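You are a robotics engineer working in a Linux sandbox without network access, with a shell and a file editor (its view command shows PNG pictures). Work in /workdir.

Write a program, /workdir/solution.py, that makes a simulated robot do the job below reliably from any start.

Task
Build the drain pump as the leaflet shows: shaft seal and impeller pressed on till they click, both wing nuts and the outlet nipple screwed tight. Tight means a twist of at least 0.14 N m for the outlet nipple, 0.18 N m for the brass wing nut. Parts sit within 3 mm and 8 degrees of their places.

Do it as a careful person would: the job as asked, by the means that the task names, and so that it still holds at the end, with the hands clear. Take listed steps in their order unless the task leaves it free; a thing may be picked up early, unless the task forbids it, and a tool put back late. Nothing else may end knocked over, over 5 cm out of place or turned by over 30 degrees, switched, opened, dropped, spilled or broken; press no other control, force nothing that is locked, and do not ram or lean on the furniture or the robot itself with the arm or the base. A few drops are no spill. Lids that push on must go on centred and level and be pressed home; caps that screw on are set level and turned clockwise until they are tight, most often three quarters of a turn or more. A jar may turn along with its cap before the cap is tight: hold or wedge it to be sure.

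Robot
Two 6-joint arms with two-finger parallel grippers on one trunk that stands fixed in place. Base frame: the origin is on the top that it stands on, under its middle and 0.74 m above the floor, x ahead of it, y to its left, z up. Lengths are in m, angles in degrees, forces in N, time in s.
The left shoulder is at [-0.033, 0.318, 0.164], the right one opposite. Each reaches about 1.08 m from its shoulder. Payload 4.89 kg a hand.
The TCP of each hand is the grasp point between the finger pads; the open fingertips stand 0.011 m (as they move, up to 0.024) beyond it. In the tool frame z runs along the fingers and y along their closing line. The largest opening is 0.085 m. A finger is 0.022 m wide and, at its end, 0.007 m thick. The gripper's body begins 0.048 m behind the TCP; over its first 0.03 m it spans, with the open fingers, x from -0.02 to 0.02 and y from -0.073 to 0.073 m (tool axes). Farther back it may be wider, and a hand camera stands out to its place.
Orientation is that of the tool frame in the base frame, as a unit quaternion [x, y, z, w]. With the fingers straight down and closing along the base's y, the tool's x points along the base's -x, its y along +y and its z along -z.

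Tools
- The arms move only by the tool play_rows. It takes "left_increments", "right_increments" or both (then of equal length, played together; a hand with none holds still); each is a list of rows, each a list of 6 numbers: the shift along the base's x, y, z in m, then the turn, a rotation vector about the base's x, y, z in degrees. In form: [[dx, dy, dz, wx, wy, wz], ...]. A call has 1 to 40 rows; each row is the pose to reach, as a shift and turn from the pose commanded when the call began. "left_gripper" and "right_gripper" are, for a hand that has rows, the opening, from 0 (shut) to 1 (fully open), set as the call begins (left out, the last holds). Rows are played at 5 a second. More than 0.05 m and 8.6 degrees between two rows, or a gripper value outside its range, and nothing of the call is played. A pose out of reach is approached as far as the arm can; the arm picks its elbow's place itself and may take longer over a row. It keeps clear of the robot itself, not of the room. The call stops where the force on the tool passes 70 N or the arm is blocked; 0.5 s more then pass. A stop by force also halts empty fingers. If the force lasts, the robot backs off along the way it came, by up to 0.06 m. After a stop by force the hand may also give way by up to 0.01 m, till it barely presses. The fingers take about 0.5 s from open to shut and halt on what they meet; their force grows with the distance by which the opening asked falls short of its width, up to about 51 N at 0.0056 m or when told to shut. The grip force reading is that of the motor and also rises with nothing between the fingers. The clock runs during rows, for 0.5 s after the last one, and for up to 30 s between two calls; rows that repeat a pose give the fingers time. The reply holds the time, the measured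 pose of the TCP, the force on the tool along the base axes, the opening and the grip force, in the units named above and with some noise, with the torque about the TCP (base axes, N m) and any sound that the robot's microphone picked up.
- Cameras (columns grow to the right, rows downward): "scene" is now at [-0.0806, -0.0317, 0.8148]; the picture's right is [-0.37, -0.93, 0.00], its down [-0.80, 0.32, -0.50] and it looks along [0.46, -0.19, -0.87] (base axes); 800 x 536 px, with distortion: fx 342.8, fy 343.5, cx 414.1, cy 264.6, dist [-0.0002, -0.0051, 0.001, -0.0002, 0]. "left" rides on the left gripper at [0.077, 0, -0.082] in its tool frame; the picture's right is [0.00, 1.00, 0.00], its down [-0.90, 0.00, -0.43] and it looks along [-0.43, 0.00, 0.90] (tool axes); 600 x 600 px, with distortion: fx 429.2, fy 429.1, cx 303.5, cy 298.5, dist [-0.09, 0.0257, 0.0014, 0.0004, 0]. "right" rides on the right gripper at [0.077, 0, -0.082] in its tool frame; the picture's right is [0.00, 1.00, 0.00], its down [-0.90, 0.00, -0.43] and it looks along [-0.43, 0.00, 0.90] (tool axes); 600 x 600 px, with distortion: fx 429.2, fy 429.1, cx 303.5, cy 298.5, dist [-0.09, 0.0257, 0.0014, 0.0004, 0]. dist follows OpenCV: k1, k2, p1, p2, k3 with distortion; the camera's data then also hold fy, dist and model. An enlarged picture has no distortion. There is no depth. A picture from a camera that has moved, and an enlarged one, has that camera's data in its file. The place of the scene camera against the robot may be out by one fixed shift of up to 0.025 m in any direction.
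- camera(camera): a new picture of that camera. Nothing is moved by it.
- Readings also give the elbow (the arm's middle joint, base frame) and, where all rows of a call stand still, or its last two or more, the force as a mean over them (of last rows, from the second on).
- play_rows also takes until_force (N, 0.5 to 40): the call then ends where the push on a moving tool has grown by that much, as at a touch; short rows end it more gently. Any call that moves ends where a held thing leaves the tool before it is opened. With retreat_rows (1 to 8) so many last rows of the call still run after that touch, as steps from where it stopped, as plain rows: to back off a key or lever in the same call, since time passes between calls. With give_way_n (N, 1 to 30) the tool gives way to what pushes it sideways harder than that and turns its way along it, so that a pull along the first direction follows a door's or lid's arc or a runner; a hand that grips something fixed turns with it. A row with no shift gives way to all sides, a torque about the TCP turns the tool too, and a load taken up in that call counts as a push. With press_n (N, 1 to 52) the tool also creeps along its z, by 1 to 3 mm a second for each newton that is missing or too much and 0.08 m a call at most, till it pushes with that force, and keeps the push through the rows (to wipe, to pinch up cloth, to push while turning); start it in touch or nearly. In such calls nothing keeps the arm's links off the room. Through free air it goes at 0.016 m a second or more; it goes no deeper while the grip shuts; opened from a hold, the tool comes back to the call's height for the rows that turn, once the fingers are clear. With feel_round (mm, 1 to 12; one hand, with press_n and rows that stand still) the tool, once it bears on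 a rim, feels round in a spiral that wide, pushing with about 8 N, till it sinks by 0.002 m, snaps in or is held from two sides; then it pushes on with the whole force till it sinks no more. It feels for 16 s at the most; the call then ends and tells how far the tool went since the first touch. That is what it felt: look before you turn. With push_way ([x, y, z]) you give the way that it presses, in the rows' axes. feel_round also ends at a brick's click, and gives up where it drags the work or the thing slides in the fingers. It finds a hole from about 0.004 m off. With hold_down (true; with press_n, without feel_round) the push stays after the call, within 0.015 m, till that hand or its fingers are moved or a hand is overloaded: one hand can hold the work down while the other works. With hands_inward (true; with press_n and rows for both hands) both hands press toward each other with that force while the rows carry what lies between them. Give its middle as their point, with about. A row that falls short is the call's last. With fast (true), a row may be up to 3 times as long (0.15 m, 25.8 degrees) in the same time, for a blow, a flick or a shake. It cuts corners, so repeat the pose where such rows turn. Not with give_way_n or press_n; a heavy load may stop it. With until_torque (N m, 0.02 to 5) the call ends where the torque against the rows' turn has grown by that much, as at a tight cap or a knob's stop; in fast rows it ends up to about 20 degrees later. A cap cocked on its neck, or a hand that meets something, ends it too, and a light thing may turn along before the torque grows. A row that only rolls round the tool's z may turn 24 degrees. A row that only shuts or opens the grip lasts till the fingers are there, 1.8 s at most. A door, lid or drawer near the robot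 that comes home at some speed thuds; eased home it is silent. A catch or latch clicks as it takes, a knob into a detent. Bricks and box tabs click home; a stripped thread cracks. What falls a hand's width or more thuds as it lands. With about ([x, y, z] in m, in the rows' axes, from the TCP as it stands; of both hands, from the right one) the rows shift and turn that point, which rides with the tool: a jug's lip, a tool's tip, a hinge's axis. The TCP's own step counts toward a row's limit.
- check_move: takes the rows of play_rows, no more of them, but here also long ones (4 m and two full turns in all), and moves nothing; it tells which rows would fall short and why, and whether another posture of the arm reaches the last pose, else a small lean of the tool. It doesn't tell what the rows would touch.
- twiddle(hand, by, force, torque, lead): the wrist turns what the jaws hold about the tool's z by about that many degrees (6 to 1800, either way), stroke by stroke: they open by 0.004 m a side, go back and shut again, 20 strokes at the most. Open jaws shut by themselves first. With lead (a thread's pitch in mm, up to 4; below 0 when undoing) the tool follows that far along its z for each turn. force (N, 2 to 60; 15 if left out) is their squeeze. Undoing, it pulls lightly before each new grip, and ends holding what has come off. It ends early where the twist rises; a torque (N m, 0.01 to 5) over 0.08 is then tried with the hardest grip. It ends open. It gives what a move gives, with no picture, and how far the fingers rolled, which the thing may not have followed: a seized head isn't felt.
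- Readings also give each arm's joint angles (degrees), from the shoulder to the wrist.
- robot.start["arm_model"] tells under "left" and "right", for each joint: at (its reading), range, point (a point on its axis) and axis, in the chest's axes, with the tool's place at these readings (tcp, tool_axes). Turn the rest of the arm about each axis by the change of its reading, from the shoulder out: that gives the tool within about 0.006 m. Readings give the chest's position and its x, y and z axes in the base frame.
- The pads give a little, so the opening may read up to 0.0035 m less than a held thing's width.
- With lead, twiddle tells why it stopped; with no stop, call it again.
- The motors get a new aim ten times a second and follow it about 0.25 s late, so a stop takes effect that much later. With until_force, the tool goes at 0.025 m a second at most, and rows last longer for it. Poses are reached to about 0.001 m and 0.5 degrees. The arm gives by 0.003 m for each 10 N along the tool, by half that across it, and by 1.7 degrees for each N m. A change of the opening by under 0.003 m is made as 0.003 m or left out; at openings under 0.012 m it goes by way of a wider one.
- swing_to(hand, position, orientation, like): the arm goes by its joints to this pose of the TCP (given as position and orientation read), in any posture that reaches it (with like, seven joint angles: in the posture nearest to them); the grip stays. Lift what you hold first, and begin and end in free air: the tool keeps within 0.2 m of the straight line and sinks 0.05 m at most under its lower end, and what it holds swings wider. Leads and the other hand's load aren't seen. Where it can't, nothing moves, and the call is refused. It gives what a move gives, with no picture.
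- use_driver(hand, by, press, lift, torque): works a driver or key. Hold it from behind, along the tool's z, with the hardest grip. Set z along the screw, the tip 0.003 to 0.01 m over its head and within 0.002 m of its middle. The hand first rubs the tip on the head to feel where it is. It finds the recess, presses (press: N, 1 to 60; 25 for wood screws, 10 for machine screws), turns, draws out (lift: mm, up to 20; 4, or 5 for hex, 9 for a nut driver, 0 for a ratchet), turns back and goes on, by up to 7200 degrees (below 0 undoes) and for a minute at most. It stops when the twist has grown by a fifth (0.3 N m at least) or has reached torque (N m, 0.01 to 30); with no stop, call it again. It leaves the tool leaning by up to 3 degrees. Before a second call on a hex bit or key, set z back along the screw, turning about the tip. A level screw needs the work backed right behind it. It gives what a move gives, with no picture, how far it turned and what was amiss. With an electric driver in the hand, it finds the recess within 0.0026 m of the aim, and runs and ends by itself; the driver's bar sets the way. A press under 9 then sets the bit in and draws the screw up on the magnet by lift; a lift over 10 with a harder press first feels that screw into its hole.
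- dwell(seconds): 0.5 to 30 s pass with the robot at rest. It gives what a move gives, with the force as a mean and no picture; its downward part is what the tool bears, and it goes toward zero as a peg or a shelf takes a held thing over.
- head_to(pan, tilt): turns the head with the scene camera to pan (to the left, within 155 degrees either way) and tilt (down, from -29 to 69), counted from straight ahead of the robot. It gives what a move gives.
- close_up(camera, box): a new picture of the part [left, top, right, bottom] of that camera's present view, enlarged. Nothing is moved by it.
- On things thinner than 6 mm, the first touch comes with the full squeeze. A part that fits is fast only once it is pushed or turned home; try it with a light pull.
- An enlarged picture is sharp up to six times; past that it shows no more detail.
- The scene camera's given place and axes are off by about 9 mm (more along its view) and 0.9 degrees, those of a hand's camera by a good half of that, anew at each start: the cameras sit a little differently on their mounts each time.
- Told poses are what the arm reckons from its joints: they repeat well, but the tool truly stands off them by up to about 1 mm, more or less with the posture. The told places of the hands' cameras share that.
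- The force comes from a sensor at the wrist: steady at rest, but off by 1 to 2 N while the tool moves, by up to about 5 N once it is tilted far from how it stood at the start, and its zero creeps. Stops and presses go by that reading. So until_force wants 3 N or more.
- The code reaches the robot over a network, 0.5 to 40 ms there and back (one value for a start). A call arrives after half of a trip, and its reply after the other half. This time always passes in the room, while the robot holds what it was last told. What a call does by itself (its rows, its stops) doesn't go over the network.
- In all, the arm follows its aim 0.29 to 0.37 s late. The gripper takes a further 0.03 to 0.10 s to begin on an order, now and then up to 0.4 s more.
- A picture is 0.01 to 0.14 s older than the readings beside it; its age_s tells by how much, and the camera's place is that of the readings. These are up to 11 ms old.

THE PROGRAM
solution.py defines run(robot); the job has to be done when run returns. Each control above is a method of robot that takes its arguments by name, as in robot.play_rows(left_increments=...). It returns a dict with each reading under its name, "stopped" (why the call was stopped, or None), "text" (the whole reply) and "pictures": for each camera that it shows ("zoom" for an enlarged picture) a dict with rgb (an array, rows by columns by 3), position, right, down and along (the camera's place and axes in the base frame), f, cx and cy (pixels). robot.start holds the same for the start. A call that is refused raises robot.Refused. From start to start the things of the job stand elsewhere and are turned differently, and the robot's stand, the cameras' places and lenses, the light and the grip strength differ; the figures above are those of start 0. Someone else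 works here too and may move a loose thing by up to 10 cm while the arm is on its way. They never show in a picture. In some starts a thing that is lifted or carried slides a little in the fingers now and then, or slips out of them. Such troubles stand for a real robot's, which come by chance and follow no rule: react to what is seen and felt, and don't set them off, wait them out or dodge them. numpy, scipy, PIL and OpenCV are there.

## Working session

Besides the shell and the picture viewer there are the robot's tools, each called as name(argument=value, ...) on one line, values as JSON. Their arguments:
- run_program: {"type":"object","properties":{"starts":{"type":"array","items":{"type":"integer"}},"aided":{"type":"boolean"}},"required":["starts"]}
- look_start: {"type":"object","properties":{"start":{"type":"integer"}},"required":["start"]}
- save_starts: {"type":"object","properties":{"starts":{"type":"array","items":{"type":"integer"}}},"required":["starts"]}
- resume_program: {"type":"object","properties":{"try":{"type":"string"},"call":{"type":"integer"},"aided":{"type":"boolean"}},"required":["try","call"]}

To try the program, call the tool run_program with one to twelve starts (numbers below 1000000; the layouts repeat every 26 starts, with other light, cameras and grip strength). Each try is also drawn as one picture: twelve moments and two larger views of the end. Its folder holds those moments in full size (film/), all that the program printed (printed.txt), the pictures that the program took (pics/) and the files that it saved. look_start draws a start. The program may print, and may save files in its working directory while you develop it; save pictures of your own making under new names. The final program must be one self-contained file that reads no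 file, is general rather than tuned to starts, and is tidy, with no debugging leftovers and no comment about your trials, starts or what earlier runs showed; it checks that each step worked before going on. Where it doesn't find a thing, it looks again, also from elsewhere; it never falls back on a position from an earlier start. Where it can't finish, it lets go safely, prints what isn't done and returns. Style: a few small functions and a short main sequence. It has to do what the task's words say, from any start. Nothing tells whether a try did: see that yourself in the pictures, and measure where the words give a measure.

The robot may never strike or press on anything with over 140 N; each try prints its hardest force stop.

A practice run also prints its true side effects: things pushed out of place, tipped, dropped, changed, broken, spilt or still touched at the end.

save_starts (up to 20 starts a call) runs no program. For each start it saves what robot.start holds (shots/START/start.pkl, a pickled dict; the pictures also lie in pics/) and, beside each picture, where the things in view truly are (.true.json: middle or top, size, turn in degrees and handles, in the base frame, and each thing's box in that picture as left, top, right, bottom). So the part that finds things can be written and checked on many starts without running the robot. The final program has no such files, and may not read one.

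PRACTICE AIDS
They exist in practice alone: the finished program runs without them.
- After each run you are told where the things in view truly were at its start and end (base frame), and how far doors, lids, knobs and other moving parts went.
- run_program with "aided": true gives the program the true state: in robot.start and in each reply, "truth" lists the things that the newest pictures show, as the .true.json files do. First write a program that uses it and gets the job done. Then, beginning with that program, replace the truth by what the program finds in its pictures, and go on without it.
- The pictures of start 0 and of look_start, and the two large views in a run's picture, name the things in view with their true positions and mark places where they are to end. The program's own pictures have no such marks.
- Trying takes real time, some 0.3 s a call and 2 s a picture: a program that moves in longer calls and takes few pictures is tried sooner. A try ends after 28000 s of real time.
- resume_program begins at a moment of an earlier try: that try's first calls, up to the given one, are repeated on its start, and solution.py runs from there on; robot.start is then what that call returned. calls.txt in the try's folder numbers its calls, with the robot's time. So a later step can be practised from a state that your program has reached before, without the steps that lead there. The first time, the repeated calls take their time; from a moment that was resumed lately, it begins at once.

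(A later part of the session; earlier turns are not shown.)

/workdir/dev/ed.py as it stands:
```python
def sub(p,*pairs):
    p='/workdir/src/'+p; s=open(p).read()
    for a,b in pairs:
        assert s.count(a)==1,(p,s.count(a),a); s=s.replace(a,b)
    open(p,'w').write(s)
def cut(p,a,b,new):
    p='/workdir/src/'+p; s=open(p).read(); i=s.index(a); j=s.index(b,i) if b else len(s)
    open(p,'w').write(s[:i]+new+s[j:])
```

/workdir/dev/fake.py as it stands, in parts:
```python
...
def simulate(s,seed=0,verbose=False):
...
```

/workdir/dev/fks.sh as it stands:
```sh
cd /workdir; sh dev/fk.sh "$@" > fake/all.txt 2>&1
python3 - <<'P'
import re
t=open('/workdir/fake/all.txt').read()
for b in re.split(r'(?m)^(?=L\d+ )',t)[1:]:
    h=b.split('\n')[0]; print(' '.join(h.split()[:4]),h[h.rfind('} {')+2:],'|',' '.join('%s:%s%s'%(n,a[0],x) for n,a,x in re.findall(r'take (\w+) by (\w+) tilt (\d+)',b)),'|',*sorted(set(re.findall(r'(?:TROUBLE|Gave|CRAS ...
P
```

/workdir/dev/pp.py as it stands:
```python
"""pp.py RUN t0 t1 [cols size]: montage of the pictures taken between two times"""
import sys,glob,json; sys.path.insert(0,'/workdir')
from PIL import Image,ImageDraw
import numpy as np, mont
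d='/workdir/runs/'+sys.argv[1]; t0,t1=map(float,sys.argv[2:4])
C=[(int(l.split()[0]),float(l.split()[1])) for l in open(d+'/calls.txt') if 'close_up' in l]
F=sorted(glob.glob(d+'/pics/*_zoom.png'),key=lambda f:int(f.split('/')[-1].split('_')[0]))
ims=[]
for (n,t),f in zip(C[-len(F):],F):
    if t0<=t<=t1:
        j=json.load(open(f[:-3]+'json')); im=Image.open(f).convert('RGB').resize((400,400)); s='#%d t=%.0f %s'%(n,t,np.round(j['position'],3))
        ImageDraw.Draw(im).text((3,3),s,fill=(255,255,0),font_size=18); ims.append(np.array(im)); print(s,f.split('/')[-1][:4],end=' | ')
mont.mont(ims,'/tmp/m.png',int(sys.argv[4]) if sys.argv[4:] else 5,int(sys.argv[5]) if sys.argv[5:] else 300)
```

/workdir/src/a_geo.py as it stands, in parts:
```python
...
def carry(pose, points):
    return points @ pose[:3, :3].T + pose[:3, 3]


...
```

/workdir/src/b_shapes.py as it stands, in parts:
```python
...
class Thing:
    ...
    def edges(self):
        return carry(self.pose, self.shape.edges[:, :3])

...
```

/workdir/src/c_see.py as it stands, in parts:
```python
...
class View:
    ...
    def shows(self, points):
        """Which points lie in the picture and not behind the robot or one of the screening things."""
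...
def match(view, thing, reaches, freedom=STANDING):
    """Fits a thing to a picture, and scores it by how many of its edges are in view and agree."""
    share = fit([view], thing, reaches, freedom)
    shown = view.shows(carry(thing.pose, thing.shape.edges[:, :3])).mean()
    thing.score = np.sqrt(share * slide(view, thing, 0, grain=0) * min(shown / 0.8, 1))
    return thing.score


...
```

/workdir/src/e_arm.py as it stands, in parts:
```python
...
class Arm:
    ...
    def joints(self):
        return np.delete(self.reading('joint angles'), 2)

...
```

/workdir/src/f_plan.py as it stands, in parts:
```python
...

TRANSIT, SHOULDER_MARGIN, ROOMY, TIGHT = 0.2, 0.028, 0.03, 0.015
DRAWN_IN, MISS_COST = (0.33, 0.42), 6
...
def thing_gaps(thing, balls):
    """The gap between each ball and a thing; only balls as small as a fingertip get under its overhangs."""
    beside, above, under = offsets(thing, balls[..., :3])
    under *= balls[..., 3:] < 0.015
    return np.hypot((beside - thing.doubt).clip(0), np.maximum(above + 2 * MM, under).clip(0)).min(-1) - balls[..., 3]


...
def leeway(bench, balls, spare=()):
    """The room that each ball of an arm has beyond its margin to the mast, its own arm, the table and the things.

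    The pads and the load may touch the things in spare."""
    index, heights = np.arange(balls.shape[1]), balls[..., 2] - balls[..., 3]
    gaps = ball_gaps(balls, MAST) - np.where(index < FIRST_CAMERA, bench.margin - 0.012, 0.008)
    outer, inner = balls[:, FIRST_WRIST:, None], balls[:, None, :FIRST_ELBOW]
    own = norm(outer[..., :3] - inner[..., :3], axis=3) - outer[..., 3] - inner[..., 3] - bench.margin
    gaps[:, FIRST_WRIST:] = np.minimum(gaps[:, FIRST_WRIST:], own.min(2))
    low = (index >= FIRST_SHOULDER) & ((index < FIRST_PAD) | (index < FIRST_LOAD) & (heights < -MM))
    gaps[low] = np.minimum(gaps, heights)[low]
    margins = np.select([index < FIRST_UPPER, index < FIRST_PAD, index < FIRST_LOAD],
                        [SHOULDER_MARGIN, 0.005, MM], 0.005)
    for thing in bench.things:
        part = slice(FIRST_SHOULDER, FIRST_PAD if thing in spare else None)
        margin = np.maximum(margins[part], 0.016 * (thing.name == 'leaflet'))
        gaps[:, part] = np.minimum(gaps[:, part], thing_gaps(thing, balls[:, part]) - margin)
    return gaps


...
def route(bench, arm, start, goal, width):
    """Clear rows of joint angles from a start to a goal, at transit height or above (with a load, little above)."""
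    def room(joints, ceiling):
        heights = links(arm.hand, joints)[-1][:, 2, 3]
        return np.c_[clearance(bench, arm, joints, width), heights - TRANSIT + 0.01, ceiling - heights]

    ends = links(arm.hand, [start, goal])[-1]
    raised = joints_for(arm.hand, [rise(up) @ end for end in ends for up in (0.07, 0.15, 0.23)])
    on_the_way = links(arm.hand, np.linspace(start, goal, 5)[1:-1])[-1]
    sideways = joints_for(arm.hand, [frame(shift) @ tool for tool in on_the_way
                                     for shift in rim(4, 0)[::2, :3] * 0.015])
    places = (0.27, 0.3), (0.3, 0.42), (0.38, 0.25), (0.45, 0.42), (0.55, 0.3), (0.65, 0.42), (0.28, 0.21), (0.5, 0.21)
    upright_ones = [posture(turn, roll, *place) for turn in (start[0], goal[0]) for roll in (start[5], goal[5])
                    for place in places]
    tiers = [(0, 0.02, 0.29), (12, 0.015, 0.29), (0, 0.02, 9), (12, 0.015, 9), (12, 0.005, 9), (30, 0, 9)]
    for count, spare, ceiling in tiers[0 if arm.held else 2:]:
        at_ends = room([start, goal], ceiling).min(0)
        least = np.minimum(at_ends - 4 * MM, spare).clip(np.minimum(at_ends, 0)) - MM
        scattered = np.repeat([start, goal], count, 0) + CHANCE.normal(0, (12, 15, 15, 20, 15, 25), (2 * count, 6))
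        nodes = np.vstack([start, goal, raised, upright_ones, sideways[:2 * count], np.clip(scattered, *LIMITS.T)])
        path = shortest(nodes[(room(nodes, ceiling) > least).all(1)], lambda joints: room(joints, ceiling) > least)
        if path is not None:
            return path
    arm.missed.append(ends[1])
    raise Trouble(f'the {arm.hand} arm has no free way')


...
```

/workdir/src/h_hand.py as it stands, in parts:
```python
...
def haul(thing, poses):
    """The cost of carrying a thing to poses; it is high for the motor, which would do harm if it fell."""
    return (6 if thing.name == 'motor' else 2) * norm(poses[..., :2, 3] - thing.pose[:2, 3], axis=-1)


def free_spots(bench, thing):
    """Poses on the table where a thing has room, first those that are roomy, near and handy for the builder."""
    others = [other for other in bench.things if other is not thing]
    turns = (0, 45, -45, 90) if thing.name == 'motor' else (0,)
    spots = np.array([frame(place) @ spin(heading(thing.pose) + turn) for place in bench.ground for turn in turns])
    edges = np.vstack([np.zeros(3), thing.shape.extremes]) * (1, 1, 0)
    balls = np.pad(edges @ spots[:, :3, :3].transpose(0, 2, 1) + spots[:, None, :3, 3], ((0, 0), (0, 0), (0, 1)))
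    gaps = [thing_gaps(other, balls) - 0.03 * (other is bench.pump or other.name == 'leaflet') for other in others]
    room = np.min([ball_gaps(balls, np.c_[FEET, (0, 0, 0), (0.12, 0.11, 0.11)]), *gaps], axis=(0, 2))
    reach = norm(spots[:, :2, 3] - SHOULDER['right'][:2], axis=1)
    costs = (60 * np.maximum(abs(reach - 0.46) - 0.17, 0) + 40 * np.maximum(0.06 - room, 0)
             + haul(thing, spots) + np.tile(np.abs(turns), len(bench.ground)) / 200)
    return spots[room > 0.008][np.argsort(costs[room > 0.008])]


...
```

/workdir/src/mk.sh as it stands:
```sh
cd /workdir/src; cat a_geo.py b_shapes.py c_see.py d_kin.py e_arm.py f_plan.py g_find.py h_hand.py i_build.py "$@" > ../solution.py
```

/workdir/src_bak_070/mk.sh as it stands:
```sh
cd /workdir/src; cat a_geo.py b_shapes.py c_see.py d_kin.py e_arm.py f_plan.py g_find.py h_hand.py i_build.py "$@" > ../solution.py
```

```bash
cd /workdir && python - <<'E'
import sys; sys.path.insert(0,'dev')
from ed import *
sub('c_see.py',("view.shows(carry(thing.pose, thing.shape.edges[:, :3])).mean()","view.shows(thing.edges).mean()"))
sub('f_plan.py',("TRANSIT, SHOULDER_MARGIN, ROOMY, TIGHT = 0.2, 0.028, 0.03, 0.015","TRANSIT, SHOULDER_MARGIN, LEAFLET_MARGIN, ROOMY, TIGHT = 0.2, 0.028, 0.016, 0.03, 0.015"),("0.016 * (thing.name == 'leaflet')","LEAFLET_MARGIN * (thing.name == 'leaflet')"))
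sub('h_hand.py',('''    gaps = [thing_gaps(other, balls) - 0.03 * (other is bench.pump or other.name == 'leaflet') for other in others]
''','''    gaps = [thing_gaps(other, balls) - ROOMY * (other is bench.pump) - LEAFLET_MARGIN * (other.name == 'leaflet')
            for other in others]
'''))
E
sh src/mk.sh; time sh dev/fks.sh 3 5 8 11 12 15 17 18 19 21 25 | cut -c1-220; cat dev/mp.py | head -30; sed -n 20,60p dev/fake.py
```

```text
L3 t=625 h=[0.02/0.04/0.09] cpu=23 {} | motor:r0 seal:r12 impeller:r12 nut:r45 | MOTOR rows 26 high 0 max 0.03 
L5 t=630 h=[0.04/0.06/0.2] cpu=26 {} | motor:r0 seal:r12 impeller:r24 ring:r12 nut:r12 | MOTOR rows 35 high 0 max 0.04 
L8 t=693 h=[0.05/0.14/0.39] cpu=31 {} | motor:l0 seal:r35 | MOTOR rows 55 high 32 max 0.08 
L11 t=752 h=[0.03/0.05/0.13] cpu=41 {} | motor:l0 motor:r0 seal:r35 impeller:r12 ring:l0 nut:r35 ball:r35 nipple:r12 | MOTOR rows 53 high 0 max 0.04 
L12 t=591 h=[0.04/0.05/0.11] cpu=21 {} | motor:l0 ball:r24 | MOTOR rows 28 high 0 max 0.04 
L15 t=589 h=[0.04/0.08/0.22] cpu=16 {} | seal:r35 nut:r12 nipple:r24 | 
L17 t=595 h=[0.04/0.04/0.12] cpu=22 {} | motor:l0 impeller:r24 nut:r12 | MOTOR rows 26 high 0 max 0.04 
L18 t=543 h=[0.03/0.09/0.15] cpu=23 {} | motor:r12 impeller:r12 | MOTOR rows 24 high 0 max 0.03 
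L19 t=637 h=[0.03/0.05/0.13] cpu=26 {} | motor:l0 impeller:r24 nut:r12 ball:r24 | MOTOR rows 39 high 0 max 0.03 
L21 t=622 h=[0.03/0.11/0.17] cpu=23 {} | motor:l0 seal:r12 impeller:r24 | MOTOR rows 26 high 0 max 0.03 
L25 t=644 h=[0.04/0.08/0.13] cpu=24 {'left-arm': (0.013, 'stand_motor', 49)} | motor:l12 seal:r12 impeller:r35 ball:r12 | MOTOR rows 31 high 6 max 0.10 
"""top view of the motor's carry in the fake"""
import sys; sys.path.insert(0,'/workdir/dev')
import fake,cv2,numpy as np,mont,io,contextlib,time
from multiprocessing import Pool
_lib=fake.lib
def lib(*a):
    g=_lib(*a); g['STEPS']=g['STEPS'][:3]; return g
fake.lib=lib
def one(s):
    o=io.StringIO()
    with contextlib.redirect_stdout(o): g,r,T=fake.simulate(s%26,s if s>25 else 0)
    t=o.getvalue(); print(t.split()[0],t.split()[3],t[t.rfind('} {')+2:].split('\n')[0],[x.strip()[:70] for x in t.split(';') if any(k in x for k in('MOTOR','TROUBLE','CRASH','Gave'))],t[-600:] if 'CRASH' in t else '')
    im=np.full((800,800,3),255,np.uint8); px=lambda p:(int(400-p[1]*500),int(560-p[0]*500))
    for f,rad in zip(g['FEET'],(.05,.075,.075)): cv2.circle(im,px(f),int(rad*500),(0,0,0),2)
    for t in T:
        for b in t.balls: cv2.circle(im,px(b),2,(int(b[2]*900),100,100),-1)
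        cv2.putText(im,t.name[:4],px(t.pose[:3,3]),0,.6,(0,0,0),1)
    for p in r.mh: cv2.circle(im,px(p),4,(255,0,0) if p[2]>.06 else (0,0,255),-1)
    cv2.putText(im,str(s),(10,40),0,1.2,(0,0,0),2); return im
if __name__=='__main__':
    with Pool(2) as p: mont.mont(p.map(one,list(map(int,sys.argv[1:])),1),'/tmp/m.png',3,600)
            r.start=st; r.q={h:np.delete(np.array(st[h+'_joint angles'],float),2) for h in ('left','right')}
            r.pose={h:frame(st[h+'_position'])@frame(turn=Rot.from_quat(st[h+'_orientation']).as_rotvec(degrees=True)) for h in r.q}
            r.w={h:.085 for h in r.q}; r.held={h:None for h in r.q}; r.t=0; r.pan=0; r.worst={}; r.pics=0; r.fz=0; r.calls=0; r.hs=[]; r.mh=[]; r.step=''; r.turns={h:[999,-999] for h in r.q}
        def reply(r,text=''):
            o={'stopped':None,'text':text,'clock':r.t}
            for h in r.q:
                o.update({h+'_position':r.pose[h][:3,3].round(4),h+'_orientation':Rot.from_matrix(r.pose[h][:3,:3]).as_quat(),h+'_width':r.w[h],h+'_joint angles':np.insert(r.q[h],2,0),
                  h+'_wrist_force':[0,0,r.fz],h+'_ft_torque':[0,0,1.0*(r.held[h] is not None)],h+'_grip_force':0})
            return o
        def check(r,h):
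            o='left' if h=='right' else 'right'; held=r.held[h]
            B=g['body'](h,r.q[h],r.w[h],held[0].at(held[1]).balls if held else g['NOTHING'])[0]
            def note(k,v):
                if v<r.worst.get(k,(9,))[0]: r.worst[k]=(round(float(v),3),r.step,round(r.t))
            note(h+'-arm',g['ball_gaps'](B,g['body'](o,r.q[o],r.w[o])[0]).min()); note(h+'-mast',g['ball_gaps'](B,g['MAST']).min())
            if verbose and g['ball_gaps'](B,g['MAST']).min()<.004: print('MAST',g['ball_gaps'](B,g['MAST']).argmin(),g['ball_gaps'](B,g['MAST']).min().round(3),r.pose[h][:3,3].round(3),[f.name for f in traceback.extract_stack()][-9:-2])
            r.turns[h]=[min(r.turns[h][0],round(r.q[h][0])),max(r.turns[h][1],round(r.q[h][0]))]
            for t in T:
                if any(x and x[0] is t for x in r.held.values()): continue
                gaps=g['thing_gaps'](t,B); near=g['apart'](t.pose,r.pose[h])<(.125 if t.mounted or t.name in('motor','board') else .06) and t.name!='leaflet'
                note(h+'-'+t.name,gaps[6:58 if near else None].min())
                if verbose and gaps[6:58 if near else None].min()<.002: print('HIT',t.name,6+gaps[6:58 if near else None].argmin(),gaps[6:58 if near else None].min().round(3),r.pose[h][:3,3].round(3),[f.name for f in traceback.extract_stack()][-9:-2])
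        def play_rows(r,**k):
            h='left' if 'left_increments' in k else 'right'; rows=np.array(k[h+'_increments']); assert 1<=len(rows)<=40,len(rows); r.calls+=1
            if h+'_gripper' in k:
                w=k[h+'_gripper']*.085
                if r.held[h] and w>r.w[h]+.003:
                    t=r.held[h][0]; r.held[h]=None; t.pose=g['upright'](t.pose)
                    if t.pose[2,3]<.03: t.pose[2,3]=0; log.append('put %s %s by %s'%(t.name,t.pose[:2,3].round(2),h))
                    else:
                        t.mounted=True; t.pose[2,3]={'ring':.0655,'ball':.096,'seal':.071,'impeller':.083,'housing':.0712}.get(t.name,t.pose[2,3])
                if not r.held[h]:
                    r.w[h]=w
                    for t in T:
                        gr=g['THREADS'][t.name].grip if t.mounted and t.name in g['THREADS'] else r.grip[1] if r.grip[0]==t.name else None
                        if gr and w<gr.width*.001:
                            p=(inv(t.pose)@r.pose[h]@frame((0,0,g['fingertips'](gr.width*.001))))[:3,3]*1000
                            if abs(np.hypot(*p[:2])-gr.aside)<7 and abs(p[2]-gr.tips)<(4 if t.name=='motor' else 9) and (not t.mounted or t.name in('nut','nipple')):
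                                r.held[h]=(t,inv(r.pose[h])@t.pose); r.w[h]=gr.width*.001
                                if not t.mounted: log.append('take %s by %s tilt %.0f'%(t.name,h,180-g['lean'](r.pose[h])))
            p0=r.pose[h]; prev=p0; r.fz=-5 if abs(rows[-1][2]-.0025)<1e-6 else r.fz if not rows.any() else 0
real	2m31.493s
user	4m29.844s
sys	0m11.328s
```

```bash
cd /workdir && cat fake/8.txt | cut -c1-900; python dev/mp.py 8 34 60 11 25 5
```

```text
L8 t=693 h=[0.05/0.14/0.39] cpu=31 motor [0.173, -0.295] r=0.17 turns {'left': [0, 129], 'right': [-59, 107]} {}
    find_parts t=90 leaflet off 8; cal on motor 4 views, vis 1.0; take motor by left tilt 0; put motor [ 0.35 -0.39] by left; cal on motor 4 views, vis 1.0; stand_motor t=157 leaflet off 8; take seal by right tilt 35; put seal [0.2  0.12] by right; The pump is built.; MOTOR rows 55 high 32 max 0.08
L34 cpu=12 {} ['MOTOR rows 55 high 32 max 0.08'] 
L60 cpu=15 {} ['MOTOR rows 55 high 32 max 0.08'] 
L25 cpu=11 {'left-arm': (0.013, 'stand_motor', 49)} ['MOTOR rows 31 high 6 max 0.10'] 
L8 cpu=13 {} ['MOTOR rows 55 high 32 max 0.08'] 
L11 cpu=20 {} ['MOTOR rows 53 high 0 max 0.04'] 
L5 cpu=11 {} ['MOTOR rows 35 high 0 max 0.04'] 
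```

View /tmp/m.png

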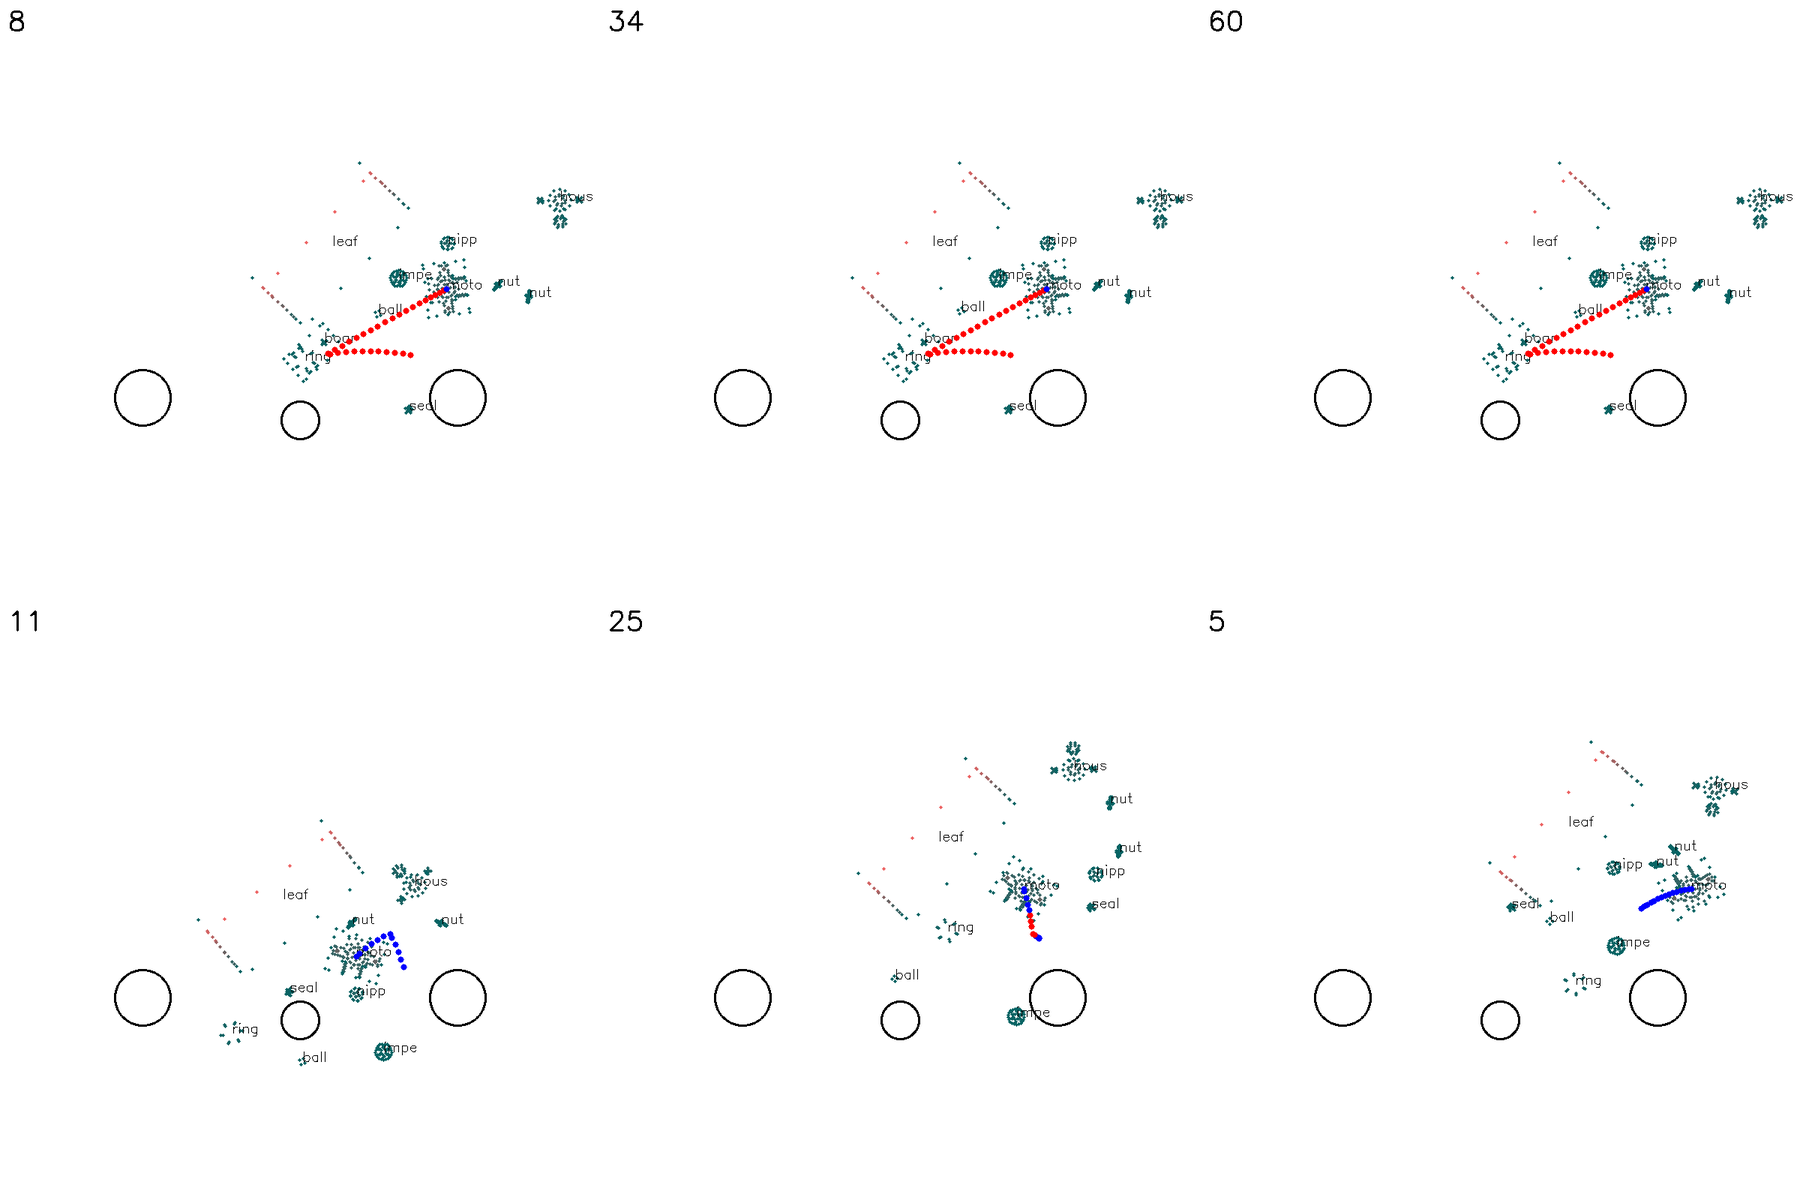

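```bash
cd /workdir && python - <<'E'
import sys; sys.path.insert(0,'dev')
from ed import *
sub('f_plan.py',("sideways[:2 * count]","sideways"))
E
sh src/mk.sh; time sh dev/fks.sh | cut -c1-220
```

```text
L0 t=572 h=[0.03/0.11/0.18] cpu=15 {} | seal:r12 impeller:r35 | 
L1 t=558 h=[0.04/0.05/0.09] cpu=14 {} | impeller:r24 nipple:r12 | 
L2 t=640 h=[0.02/0.04/0.13] cpu=28 {} | seal:r24 impeller:r24 nut:r12 ball:r35 nipple:r35 | 
L3 t=625 h=[0.02/0.04/0.09] cpu=23 {} | motor:r0 seal:r12 impeller:r12 nut:r45 | MOTOR rows 26 high 0 max 0.03 
L4 t=691 h=[0.02/0.07/0.16] cpu=21 {} | impeller:r12 ring:r12 housing:r12 nut:r24 nipple:l12 | 
L5 t=625 h=[0.04/0.05/0.16] cpu=25 {} | motor:r0 seal:r12 impeller:r24 ring:r12 nut:r12 | MOTOR rows 35 high 0 max 0.04 
L6 t=522 h=[0.03/0.09/0.17] cpu=12 {} | impeller:r12 | 
L7 t=506 h=[0.04/0.07/0.12] cpu=10 {} |  | 
L8 t=693 h=[0.04/0.17/0.39] cpu=32 {} | motor:l0 seal:r35 | MOTOR rows 36 high 13 max 0.08 
L9 t=526 h=[0.03/0.08/0.14] cpu=12 {} | ball:r12 | 
L10 t=689 h=[0.02/0.07/0.13] cpu=22 {} | ring:r24 housing:l24 nut:r35 nut:r45 ball:r12 nipple:r12 | 
L11 t=753 h=[0.03/0.05/0.13] cpu=41 {} | motor:l0 motor:r0 seal:r35 impeller:r12 ring:l0 nut:r35 ball:r35 nipple:r12 | MOTOR rows 53 high 0 max 0.04 
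L12 t=591 h=[0.04/0.05/0.11] cpu=20 {} | motor:l0 ball:r24 | MOTOR rows 28 high 0 max 0.04 
L13 t=647 h=[0.04/0.05/0.14] cpu=23 {} | nut:l0 ball:l12 nipple:r35 | 
L14 t=569 h=[0.03/0.04/0.1] cpu=14 {} | impeller:r12 ball:r24 | 
L15 t=589 h=[0.04/0.08/0.22] cpu=16 {} | seal:r35 nut:r12 nipple:r24 | 
L16 t=598 h=[0.03/0.06/0.17] cpu=17 {} | seal:r12 impeller:l12 nut:r12 | 
L17 t=595 h=[0.04/0.04/0.12] cpu=22 {} | motor:l0 impeller:r24 nut:r12 | MOTOR rows 26 high 0 max 0.04 
L18 t=546 h=[0.03/0.09/0.16] cpu=22 {} | motor:r12 impeller:r12 | MOTOR rows 24 high 0 max 0.03 
L19 t=637 h=[0.03/0.05/0.13] cpu=26 {} | motor:l0 impeller:r24 nut:r12 ball:r24 | MOTOR rows 39 high 0 max 0.03 
L20 t=561 h=[0.03/0.06/0.17] cpu=13 {} | impeller:r12 nut:r24 | 
L21 t=620 h=[0.03/0.09/0.16] cpu=22 {} | motor:l0 seal:r12 impeller:r24 | MOTOR rows 26 high 0 max 0.03 
L22 t=573 h=[0.04/0.07/0.15] cpu=13 {} | seal:r12 impeller:r24 | 
L23 t=554 h=[0.03/0.05/0.1] cpu=14 {} | seal:r12 impeller:r35 | 
L24 t=539 h=[0.03/0.05/0.11] cpu=13 {} | seal:r24 nut:r12 | 
L25 t=649 h=[0.04/0.08/0.17] cpu=24 {'left-arm': (0.013, 'stand_motor', 49)} | motor:l12 seal:r12 impeller:r35 ball:r12 | MOTOR rows 31 high 6 max 0.10 
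real	4m38.967s
user	8m25.599s
sys	0m21.437s
```

```bash
cd /workdir && sed -n 60,145p dev/fake.py | cut -c1-260
```

```text
            p0=r.pose[h]; prev=p0; r.fz=-5 if abs(rows[-1][2]-.0025)<1e-6 else r.fz if not rows.any() else 0
            for row in rows:
                p=g['displaced'](p0,row); d=g['difference'](prev,p)
                pure=np.linalg.norm(d[:3])<1e-6 and np.linalg.norm(np.cross(d[3:],p[:3,2]))<.5
                assert np.linalg.norm(d[:3])<=.05 and np.linalg.norm(d[3:])<=(24 if pure else 8.6),('row too long',d)
                q=g['joints_for'](h,p)[0]
                if abs(r.q[h][1]+83)<25 and abs(r.q[h][0])>150: q=r.q[h]
                assert np.isfinite(q).all(),('unreachable',h,r.step,r.q[h].round(),p[:3,3])
                assert abs(q-r.q[h]).max()<30,('jump',h,r.step,q.round(),r.q[h].round())
                r.q[h]=q; r.pose[h]=prev=p; r.t+=.2
                if r.held[h]: r.held[h][0].pose=p@r.held[h][1]
                r.check(h)
                if r.held[h] and r.held[h][0].name=='motor': r.mh.append(r.held[h][0].pose[:3,3].round(3))
                if r.held[h] and not r.held[h][0].mounted and g['apart'](p,next(t for t in T if t.name=='motor').pose)>(-1 if r.held[h][0].name=='motor' else .12): r.hs.append(r.held[h][0].pose[2,3])
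            r.t+=.5
            if seed and r.held[h] and not r.held[h][0].mounted and len(rows)>6 and 'about' not in k and rng.random()<.035:
                t=r.held[h][0]
                for i in range(200):
                    p=frame((*rng.normal(0,.01+.0004*i,2),0))@g['on_table'](t.pose)
                    if room(t,p)>.003: break
                t.pose=p; r.held[h]=None; r.w[h]=getattr(r.bench,'builder' if h=='right' else 'helper').asked; log.append('DROP %s %s'%(t.name,p[:2,3].round(2)))
            elif seed and len(rows)>12 and rng.random()<.025:
                C=[t for t in T if not t.mounted and t.name not in('leaflet','board','ring') and not any(x and x[0] is t for x in r.held.values()) and not(t.name=='motor' and any(x.mounted for x in T))]
                if C:
                    t=C[rng.integers(len(C))]; a=rng.uniform(0,6.3); p=frame(rng.uniform(.03,.1)*np.array([np.cos(a),np.sin(a),0]))@t.pose@g['spin'](rng.uniform(-20,20))
                    if room(t,p)>.01 and min(g['ball_gaps'](t.at(p).balls,g['body'](x,r.q[x],r.w[x])[0]).min() for x in r.q)>.03: t.pose=p; log.append('MOVE %s %s'%(t.name,p[:2,3].round(2)))
            return r.reply('heard: snap' if 'press_n' in k else '')
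        def swing_to(r,hand,position,orientation,like):
            r.q[hand]=np.delete(like,2); r.pose[hand]=g['links'](hand,r.q[hand])[-1][0]; r.t+=4; return r.reply()
        def head_to(r,pan,tilt): r.pan=pan; r.t+=2; return r.reply()
        def close_up(r,camera,box):
            r.pics+=1
            if camera=='scene':
                a,b=np.radians(r.pan),np.radians(69); al=np.array([np.cos(a)*np.cos(b),np.sin(a)*np.cos(b),-np.sin(b)]); ri=np.array([np.sin(a),-np.cos(a),0])
                pos=np.array([-.14,0,.82])+.06*np.array([np.cos(a),np.sin(a),0]); f,cx,cy,W=343,414,265,800
            else:
                P=r.pose[camera]; pos=g['carry'](P,g['CAMERA']); al=P[:3,:3]@g['SIGHT']; ri=P[:3,1]; f,cx,cy,W=429,300,300,600
            k=W/(box[2]-box[0])
            return {'pictures':{'zoom':dict(rgb=np.zeros((int(k*(box[3]-box[1])),W,3),np.uint8),f=f*k,cx=(cx-box[0])*k,cy=(cy-box[1])*k,position=pos,right=ri,down=np.cross(al,ri),along=al)}}
    robot=R(); robot.grip=('',None)
    def close_on(arm,thing,grip,f=g['close_on']):
        robot.grip=(thing.name,grip)
        try: f(arm,thing,grip)
        finally: robot.grip=('',None)
    g['close_on']=close_on
    def visible(view,t):
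        keep=view.screens; view.screens=[x for x in T if x.name=='leaflet' and x is not t]
        v=view.shows(g['carry'](t.pose,t.shape.edges[:,:3])).mean(); view.screens=keep; return v
    def noisy(view,t,kind=None):
        e=.02 if view.tool is None else .004
        if view.tool is None and 'OFF' in __import__('os').environ: return g['Thing'](kind or t.kind,frame((*eval(__import__('os').environ['OFF']),0))@t.pose,score=.7)
        return g['Thing'](kind or t.kind,frame((*rng.normal(0,e,2),0))@t.pose,score=.7)
    g['look_closer']=lambda *a:None
    g['sightings']=lambda view,kind,area,pl:[noisy(view,t,kind) for t in T if t.name==kind.name and not t.mounted and t.pose[2,3]<.03 and visible(view,t)>.75 and (t.pose[:2,3]>area[0]).all() and (t.pose[:2,3]<area[1]).all() and not(view.tool is None and t.name
    g['leaflet_in']=lambda view,guess=None:next((noisy(view,t) for t in T if t.name=='leaflet' and visible(view,t)>.3),None)
    def track(views,thing,reach,turns=(0,),freedom=None,needs=0):
        t=min((t for t in T if t.name==thing.name),key=lambda t:g['apart'](t.pose,thing.pose))
        if t.mounted: return True
        if g['apart'](t.pose,thing.pose)>reach+.004 or max(visible(v,t) for v in views)<.2: log.append('UNSEEN %s %.2f'%(t.name,visible(views[-1],t))); return False
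        thing.pose,thing.doubt=t.pose.copy(),.002; return True
    g['track']=g['locate']=track
    g['align']=lambda views,thing:(log.append('cal on %s %d views, vis %s'%(thing.name,len(views),round(min(visible(v,next(t for t in T if t.name==thing.name)) for v in views),1))),track(views,thing,.05))[1]*1.
    g['measure_hold']=lambda bench,arm:robot.held[arm.hand] is not None
    g['tinted']=lambda *a:True; g['red_on_seat']=lambda b:1.*any(t.name=='ring' and t.mounted for t in T)
    att=g['attempt']
    def attempt(bench,step,*d):
        def wrapped(bench,*d):
            robot.step=step.__name__+str(d[:1] if d and isinstance(d[0],str) else '')
            try: step(bench,*d)
            except g['Trouble'] as e: log.append('TROUBLE %s: %s'%(robot.step,e)); raise
            if step.__name__ in('find_parts','stand_motor'): log.append('%s t=%.0f leaflet off %.0f'%(robot.step,robot.t,1000*g['apart'](bench.named('leaflet')[0].pose,next(t for t in T if t.name=='leaflet').pose)))
        robot.bench=bench
        return att(bench,wrapped,*d)
    g['attempt']=attempt; g['print']=lambda *a:log.append(' '.join(map(str,a))[:110])
    t0=time.process_time()
    try: g['run'](robot)
    except Exception as e: log.append('CRASH '+traceback.format_exc()[-900:])
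    if robot.mh: log.append('MOTOR rows %d high %d max %.2f'%(len(robot.mh),sum(p[2]>.06 for p in robot.mh),max(p[2] for p in robot.mh)))
    m=next(t for t in L[s] if 'motor' in t['name'])['centre']
    print(f'L{seed or s} t={robot.t:.0f} h={np.percentile(robot.hs or [0],[50,90,100]).round(2).tolist()}'.replace(', ','/')+f' cpu={time.process_time()-t0:.0f} motor {m[:2]} r={np.hypot(m[0]-.06,m[1]+.42):.2f} turns {robot.turns}',{k:v for k,v in robot.worst.
    print('    '+'; '.join(l for l in log if verbose or not (l.startswith('take') and l.endswith('right tilt 0') and 'motor' not in l)),flush=True)
    return g,robot,T
if __name__=='__main__':
    for s in map(int,sys.argv[1:]): simulate(s%26,s if s>25 else 0,'V' in __import__('os').environ)
```

```bash
cd /workdir && cat > dev/hi.py <<'E'
import sys; sys.path.insert(0,'/workdir/dev')
import fake,numpy as np
_lib=fake.lib
def lib(*a):
    g=_lib(*a); f=g['route']
    def route(bench,arm,start,goal,width):
        p=f(bench,arm,start,goal,width); t=g['links'](arm.hand,p)[-1]
        if arm.held and t[:,2,3].max()>.3:
            d=g['between'](start,goal); c=g['clearance'](bench,arm,d,width)
            print('HIGH',arm.held.name,arm.hand,t[0,:3,3].round(2),t[-1,:3,3].round(2),t[:,2,3].max().round(2),start.round(),goal.round(),'other',bench.other(arm).joints.round(),'\n direct',c.min(1).round(3)[::4],c.argmin(1)[::4],[g[k] for k in g if k.startswith('FIRST')])
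        return p
    g['route']=route; return g
fake.lib=lib
for s in map(int,sys.argv[1:]): fake.simulate(s%26,s if s>25 else 0)
E
python dev/hi.py 8; grep -n "FIRST_" src/d_kin.py
```

```text
HIGH seal right [-0.07 -0.21  0.2 ] [0.12 0.19 0.2 ] 0.44 [107. -13. 122.  78. 108. 153.] [ 83.  31.  73.  82. 118. 129.] other [129. -24.  98.  74.  90.   0.] 
 direct [ 0.065  0.026 -0.01  -0.052 -0.079 -0.059 -0.013  0.037  0.061] [47 47 49 40 41 42 42 42 53] [6, 10, 22, 38, 52, 58, 64, 310]
L8 t=693 h=[0.04/0.17/0.39] cpu=33 motor [0.173, -0.295] r=0.17 turns {'left': [0, 129], 'right': [-59, 107]} {}
    find_parts t=90 leaflet off 8; cal on motor 4 views, vis 1.0; take motor by left tilt 0; put motor [ 0.35 -0.39] by left; cal on motor 4 views, vis 1.0; stand_motor t=152 leaflet off 8; take seal by right tilt 35; put seal [0.2  0.12] by right; The pump is built.; MOTOR rows 36 high 13 max 0.08
18:FIRST_SHOULDER, FIRST_UPPER, FIRST_ELBOW, FIRST_WRIST, FIRST_CAMERA, FIRST_PAD, FIRST_LOAD = 6, 10, 22, 38, 52, 58, 64
```

```bash
cd /workdir && python - <<'E'
import sys; sys.path.insert(0,'dev')
from ed import *
sub('h_hand.py',("(6 if thing.name == 'motor' else 2)","(6 if thing.name == 'motor' else 3)"))
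E
sh src/mk.sh; time sh dev/fks.sh | cut -c1-220
```

```text
L0 t=572 h=[0.03/0.11/0.18] cpu=15 {} | seal:r12 impeller:r35 | 
L1 t=558 h=[0.04/0.05/0.09] cpu=14 {} | impeller:r24 nipple:r12 | 
L2 t=634 h=[0.02/0.03/0.13] cpu=27 {} | seal:r24 impeller:r24 nut:r12 ball:r35 nipple:r35 | 
L3 t=625 h=[0.02/0.04/0.09] cpu=22 {} | motor:r0 seal:r12 impeller:r12 nut:r45 | MOTOR rows 26 high 0 max 0.03 
L4 t=671 h=[0.02/0.06/0.16] cpu=20 {} | impeller:r12 ring:r12 housing:r12 nut:r24 nipple:l12 | 
L5 t=625 h=[0.04/0.05/0.16] cpu=24 {} | motor:r0 seal:r12 impeller:r24 ring:r12 nut:r12 | MOTOR rows 35 high 0 max 0.04 
L6 t=522 h=[0.03/0.09/0.17] cpu=12 {} | impeller:r12 | 
L7 t=506 h=[0.04/0.07/0.12] cpu=10 {} |  | 
L8 t=693 h=[0.04/0.17/0.39] cpu=31 {} | motor:l0 seal:r35 | MOTOR rows 36 high 13 max 0.08 
L9 t=526 h=[0.03/0.08/0.14] cpu=11 {} | ball:r12 | 
L10 t=689 h=[0.02/0.07/0.13] cpu=22 {} | ring:r24 housing:l24 nut:r35 nut:r45 ball:r12 nipple:r12 | 
L11 t=744 h=[0.03/0.05/0.13] cpu=39 {} | motor:l0 motor:r0 seal:r35 impeller:r12 ring:l0 nut:r35 ball:r35 nipple:r12 | MOTOR rows 53 high 0 max 0.04 
L12 t=591 h=[0.04/0.05/0.11] cpu=19 {} | motor:l0 ball:r24 | MOTOR rows 28 high 0 max 0.04 
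L13 t=647 h=[0.04/0.05/0.14] cpu=22 {} | nut:l0 ball:l12 nipple:r35 | 
L14 t=569 h=[0.03/0.04/0.1] cpu=13 {} | impeller:r12 ball:r24 | 
L15 t=589 h=[0.04/0.08/0.22] cpu=15 {} | seal:r35 nut:r12 nipple:r24 | 
L16 t=598 h=[0.03/0.06/0.17] cpu=17 {} | seal:r12 impeller:l12 nut:r12 | 
L17 t=595 h=[0.04/0.04/0.12] cpu=21 {} | motor:l0 impeller:r24 nut:r12 | MOTOR rows 26 high 0 max 0.04 
L18 t=546 h=[0.03/0.09/0.16] cpu=22 {} | motor:r12 impeller:r12 | MOTOR rows 24 high 0 max 0.03 
L19 t=637 h=[0.03/0.05/0.13] cpu=25 {} | motor:l0 impeller:r24 nut:r12 ball:r24 | MOTOR rows 39 high 0 max 0.03 
L20 t=561 h=[0.03/0.06/0.17] cpu=13 {} | impeller:r12 nut:r24 | 
L21 t=620 h=[0.03/0.09/0.16] cpu=23 {} | motor:l0 seal:r12 impeller:r24 | MOTOR rows 26 high 0 max 0.03 
L22 t=573 h=[0.04/0.07/0.15] cpu=13 {} | seal:r12 impeller:r24 | 
L23 t=554 h=[0.03/0.04/0.1] cpu=14 {} | seal:r12 impeller:r35 | 
L24 t=538 h=[0.03/0.05/0.11] cpu=13 {} | seal:r24 nut:r12 | 
L25 t=649 h=[0.04/0.08/0.17] cpu=23 {'left-arm': (0.013, 'stand_motor', 49)} | motor:l12 seal:r12 impeller:r35 ball:r12 | MOTOR rows 31 high 6 max 0.10 
real	4m31.357s
user	8m13.157s
sys	0m20.198s
```

```bash
cd /workdir && awk '$2<260' runs/069_start145/calls.txt | awk '{printf "%s:%s:%s ", $1,$2,substr($4,1,2)}'; echo; python dev/pp.py 069_start145 15 190 8 190 >/dev/null
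```

```text
1:1.3:pl 2:2.9:pl 3:4.1:he 4:4.2:cl 5:5.5:cl 6:8.0:cl 7:9.3:cl 8:13.4:cl 9:15.2:cl 10:16.3:cl 11:20.9:pl 12:20.9:cl 13:25.9:pl 14:28.5:pl 15:28.5:cl 16:34.2:pl 17:37.5:pl 18:37.5:cl 19:43.8:pl 20:47.0:pl 21:50.1:pl 22:50.1:cl 23:54.0:pl 24:54.0:cl 25:57.3:pl 26:57.3:cl 27:63.9:pl 28:68.6:pl 29:68.6:cl 30:72.7:pl 31:77.2:pl 32:77.2:cl 33:82.2:pl 34:86.9:pl 35:86.9:cl 36:93.0:pl 37:95.9:pl 38:96.9:pl 39:97.9:pl 40:99.1:pl 41:100.1:pl 42:101.2:pl 43:102.2:pl 44:107.2:pl 45:107.2:cl 46:110.7:pl 47:110.7:cl 48:112.0:pl 49:116.8:pl 50:116.8:cl 51:120.8:pl 52:120.8:cl 53:127.6:pl 54:128.8:pl 55:132.4:pl 56:132.4:cl 57:132.4:cl 58:135.0:pl 59:135.0:cl 60:138.4:pl 61:139.4:pl 62:140.8:pl 63:142.2:pl 64:142.2:cl 65:173.2:pl 66:177.9:pl 67:182.5:pl 68:187.6:pl 69:192.4:pl 70:197.2:pl 71:200.7:pl 72:203.9:pl 73:203.9:cl 74:205.8:pl 75:207.9:pl 76:209.3:pl 77:211.1:pl 78:213.1:pl 79:216.7:pl 80:220.4:pl 81:223.8:pl 82:223.8:cl 83:227.2:pl 84:227.2:cl 85:228.6:pl 86:233.8:pl 87:233.8:cl 88:237.2:pl 89:237.2:cl 90:240.8:pl 91:244.9:pl 92:248.9:pl 93:248.9:cl 94:249.0:cl 95:251.2:pl 96:253.5:pl 97:253.5:cl 98:255.3:pl 99:256.3:pl 100:257.7:pl 101:259.1:pl 102:259.1:cl 
```

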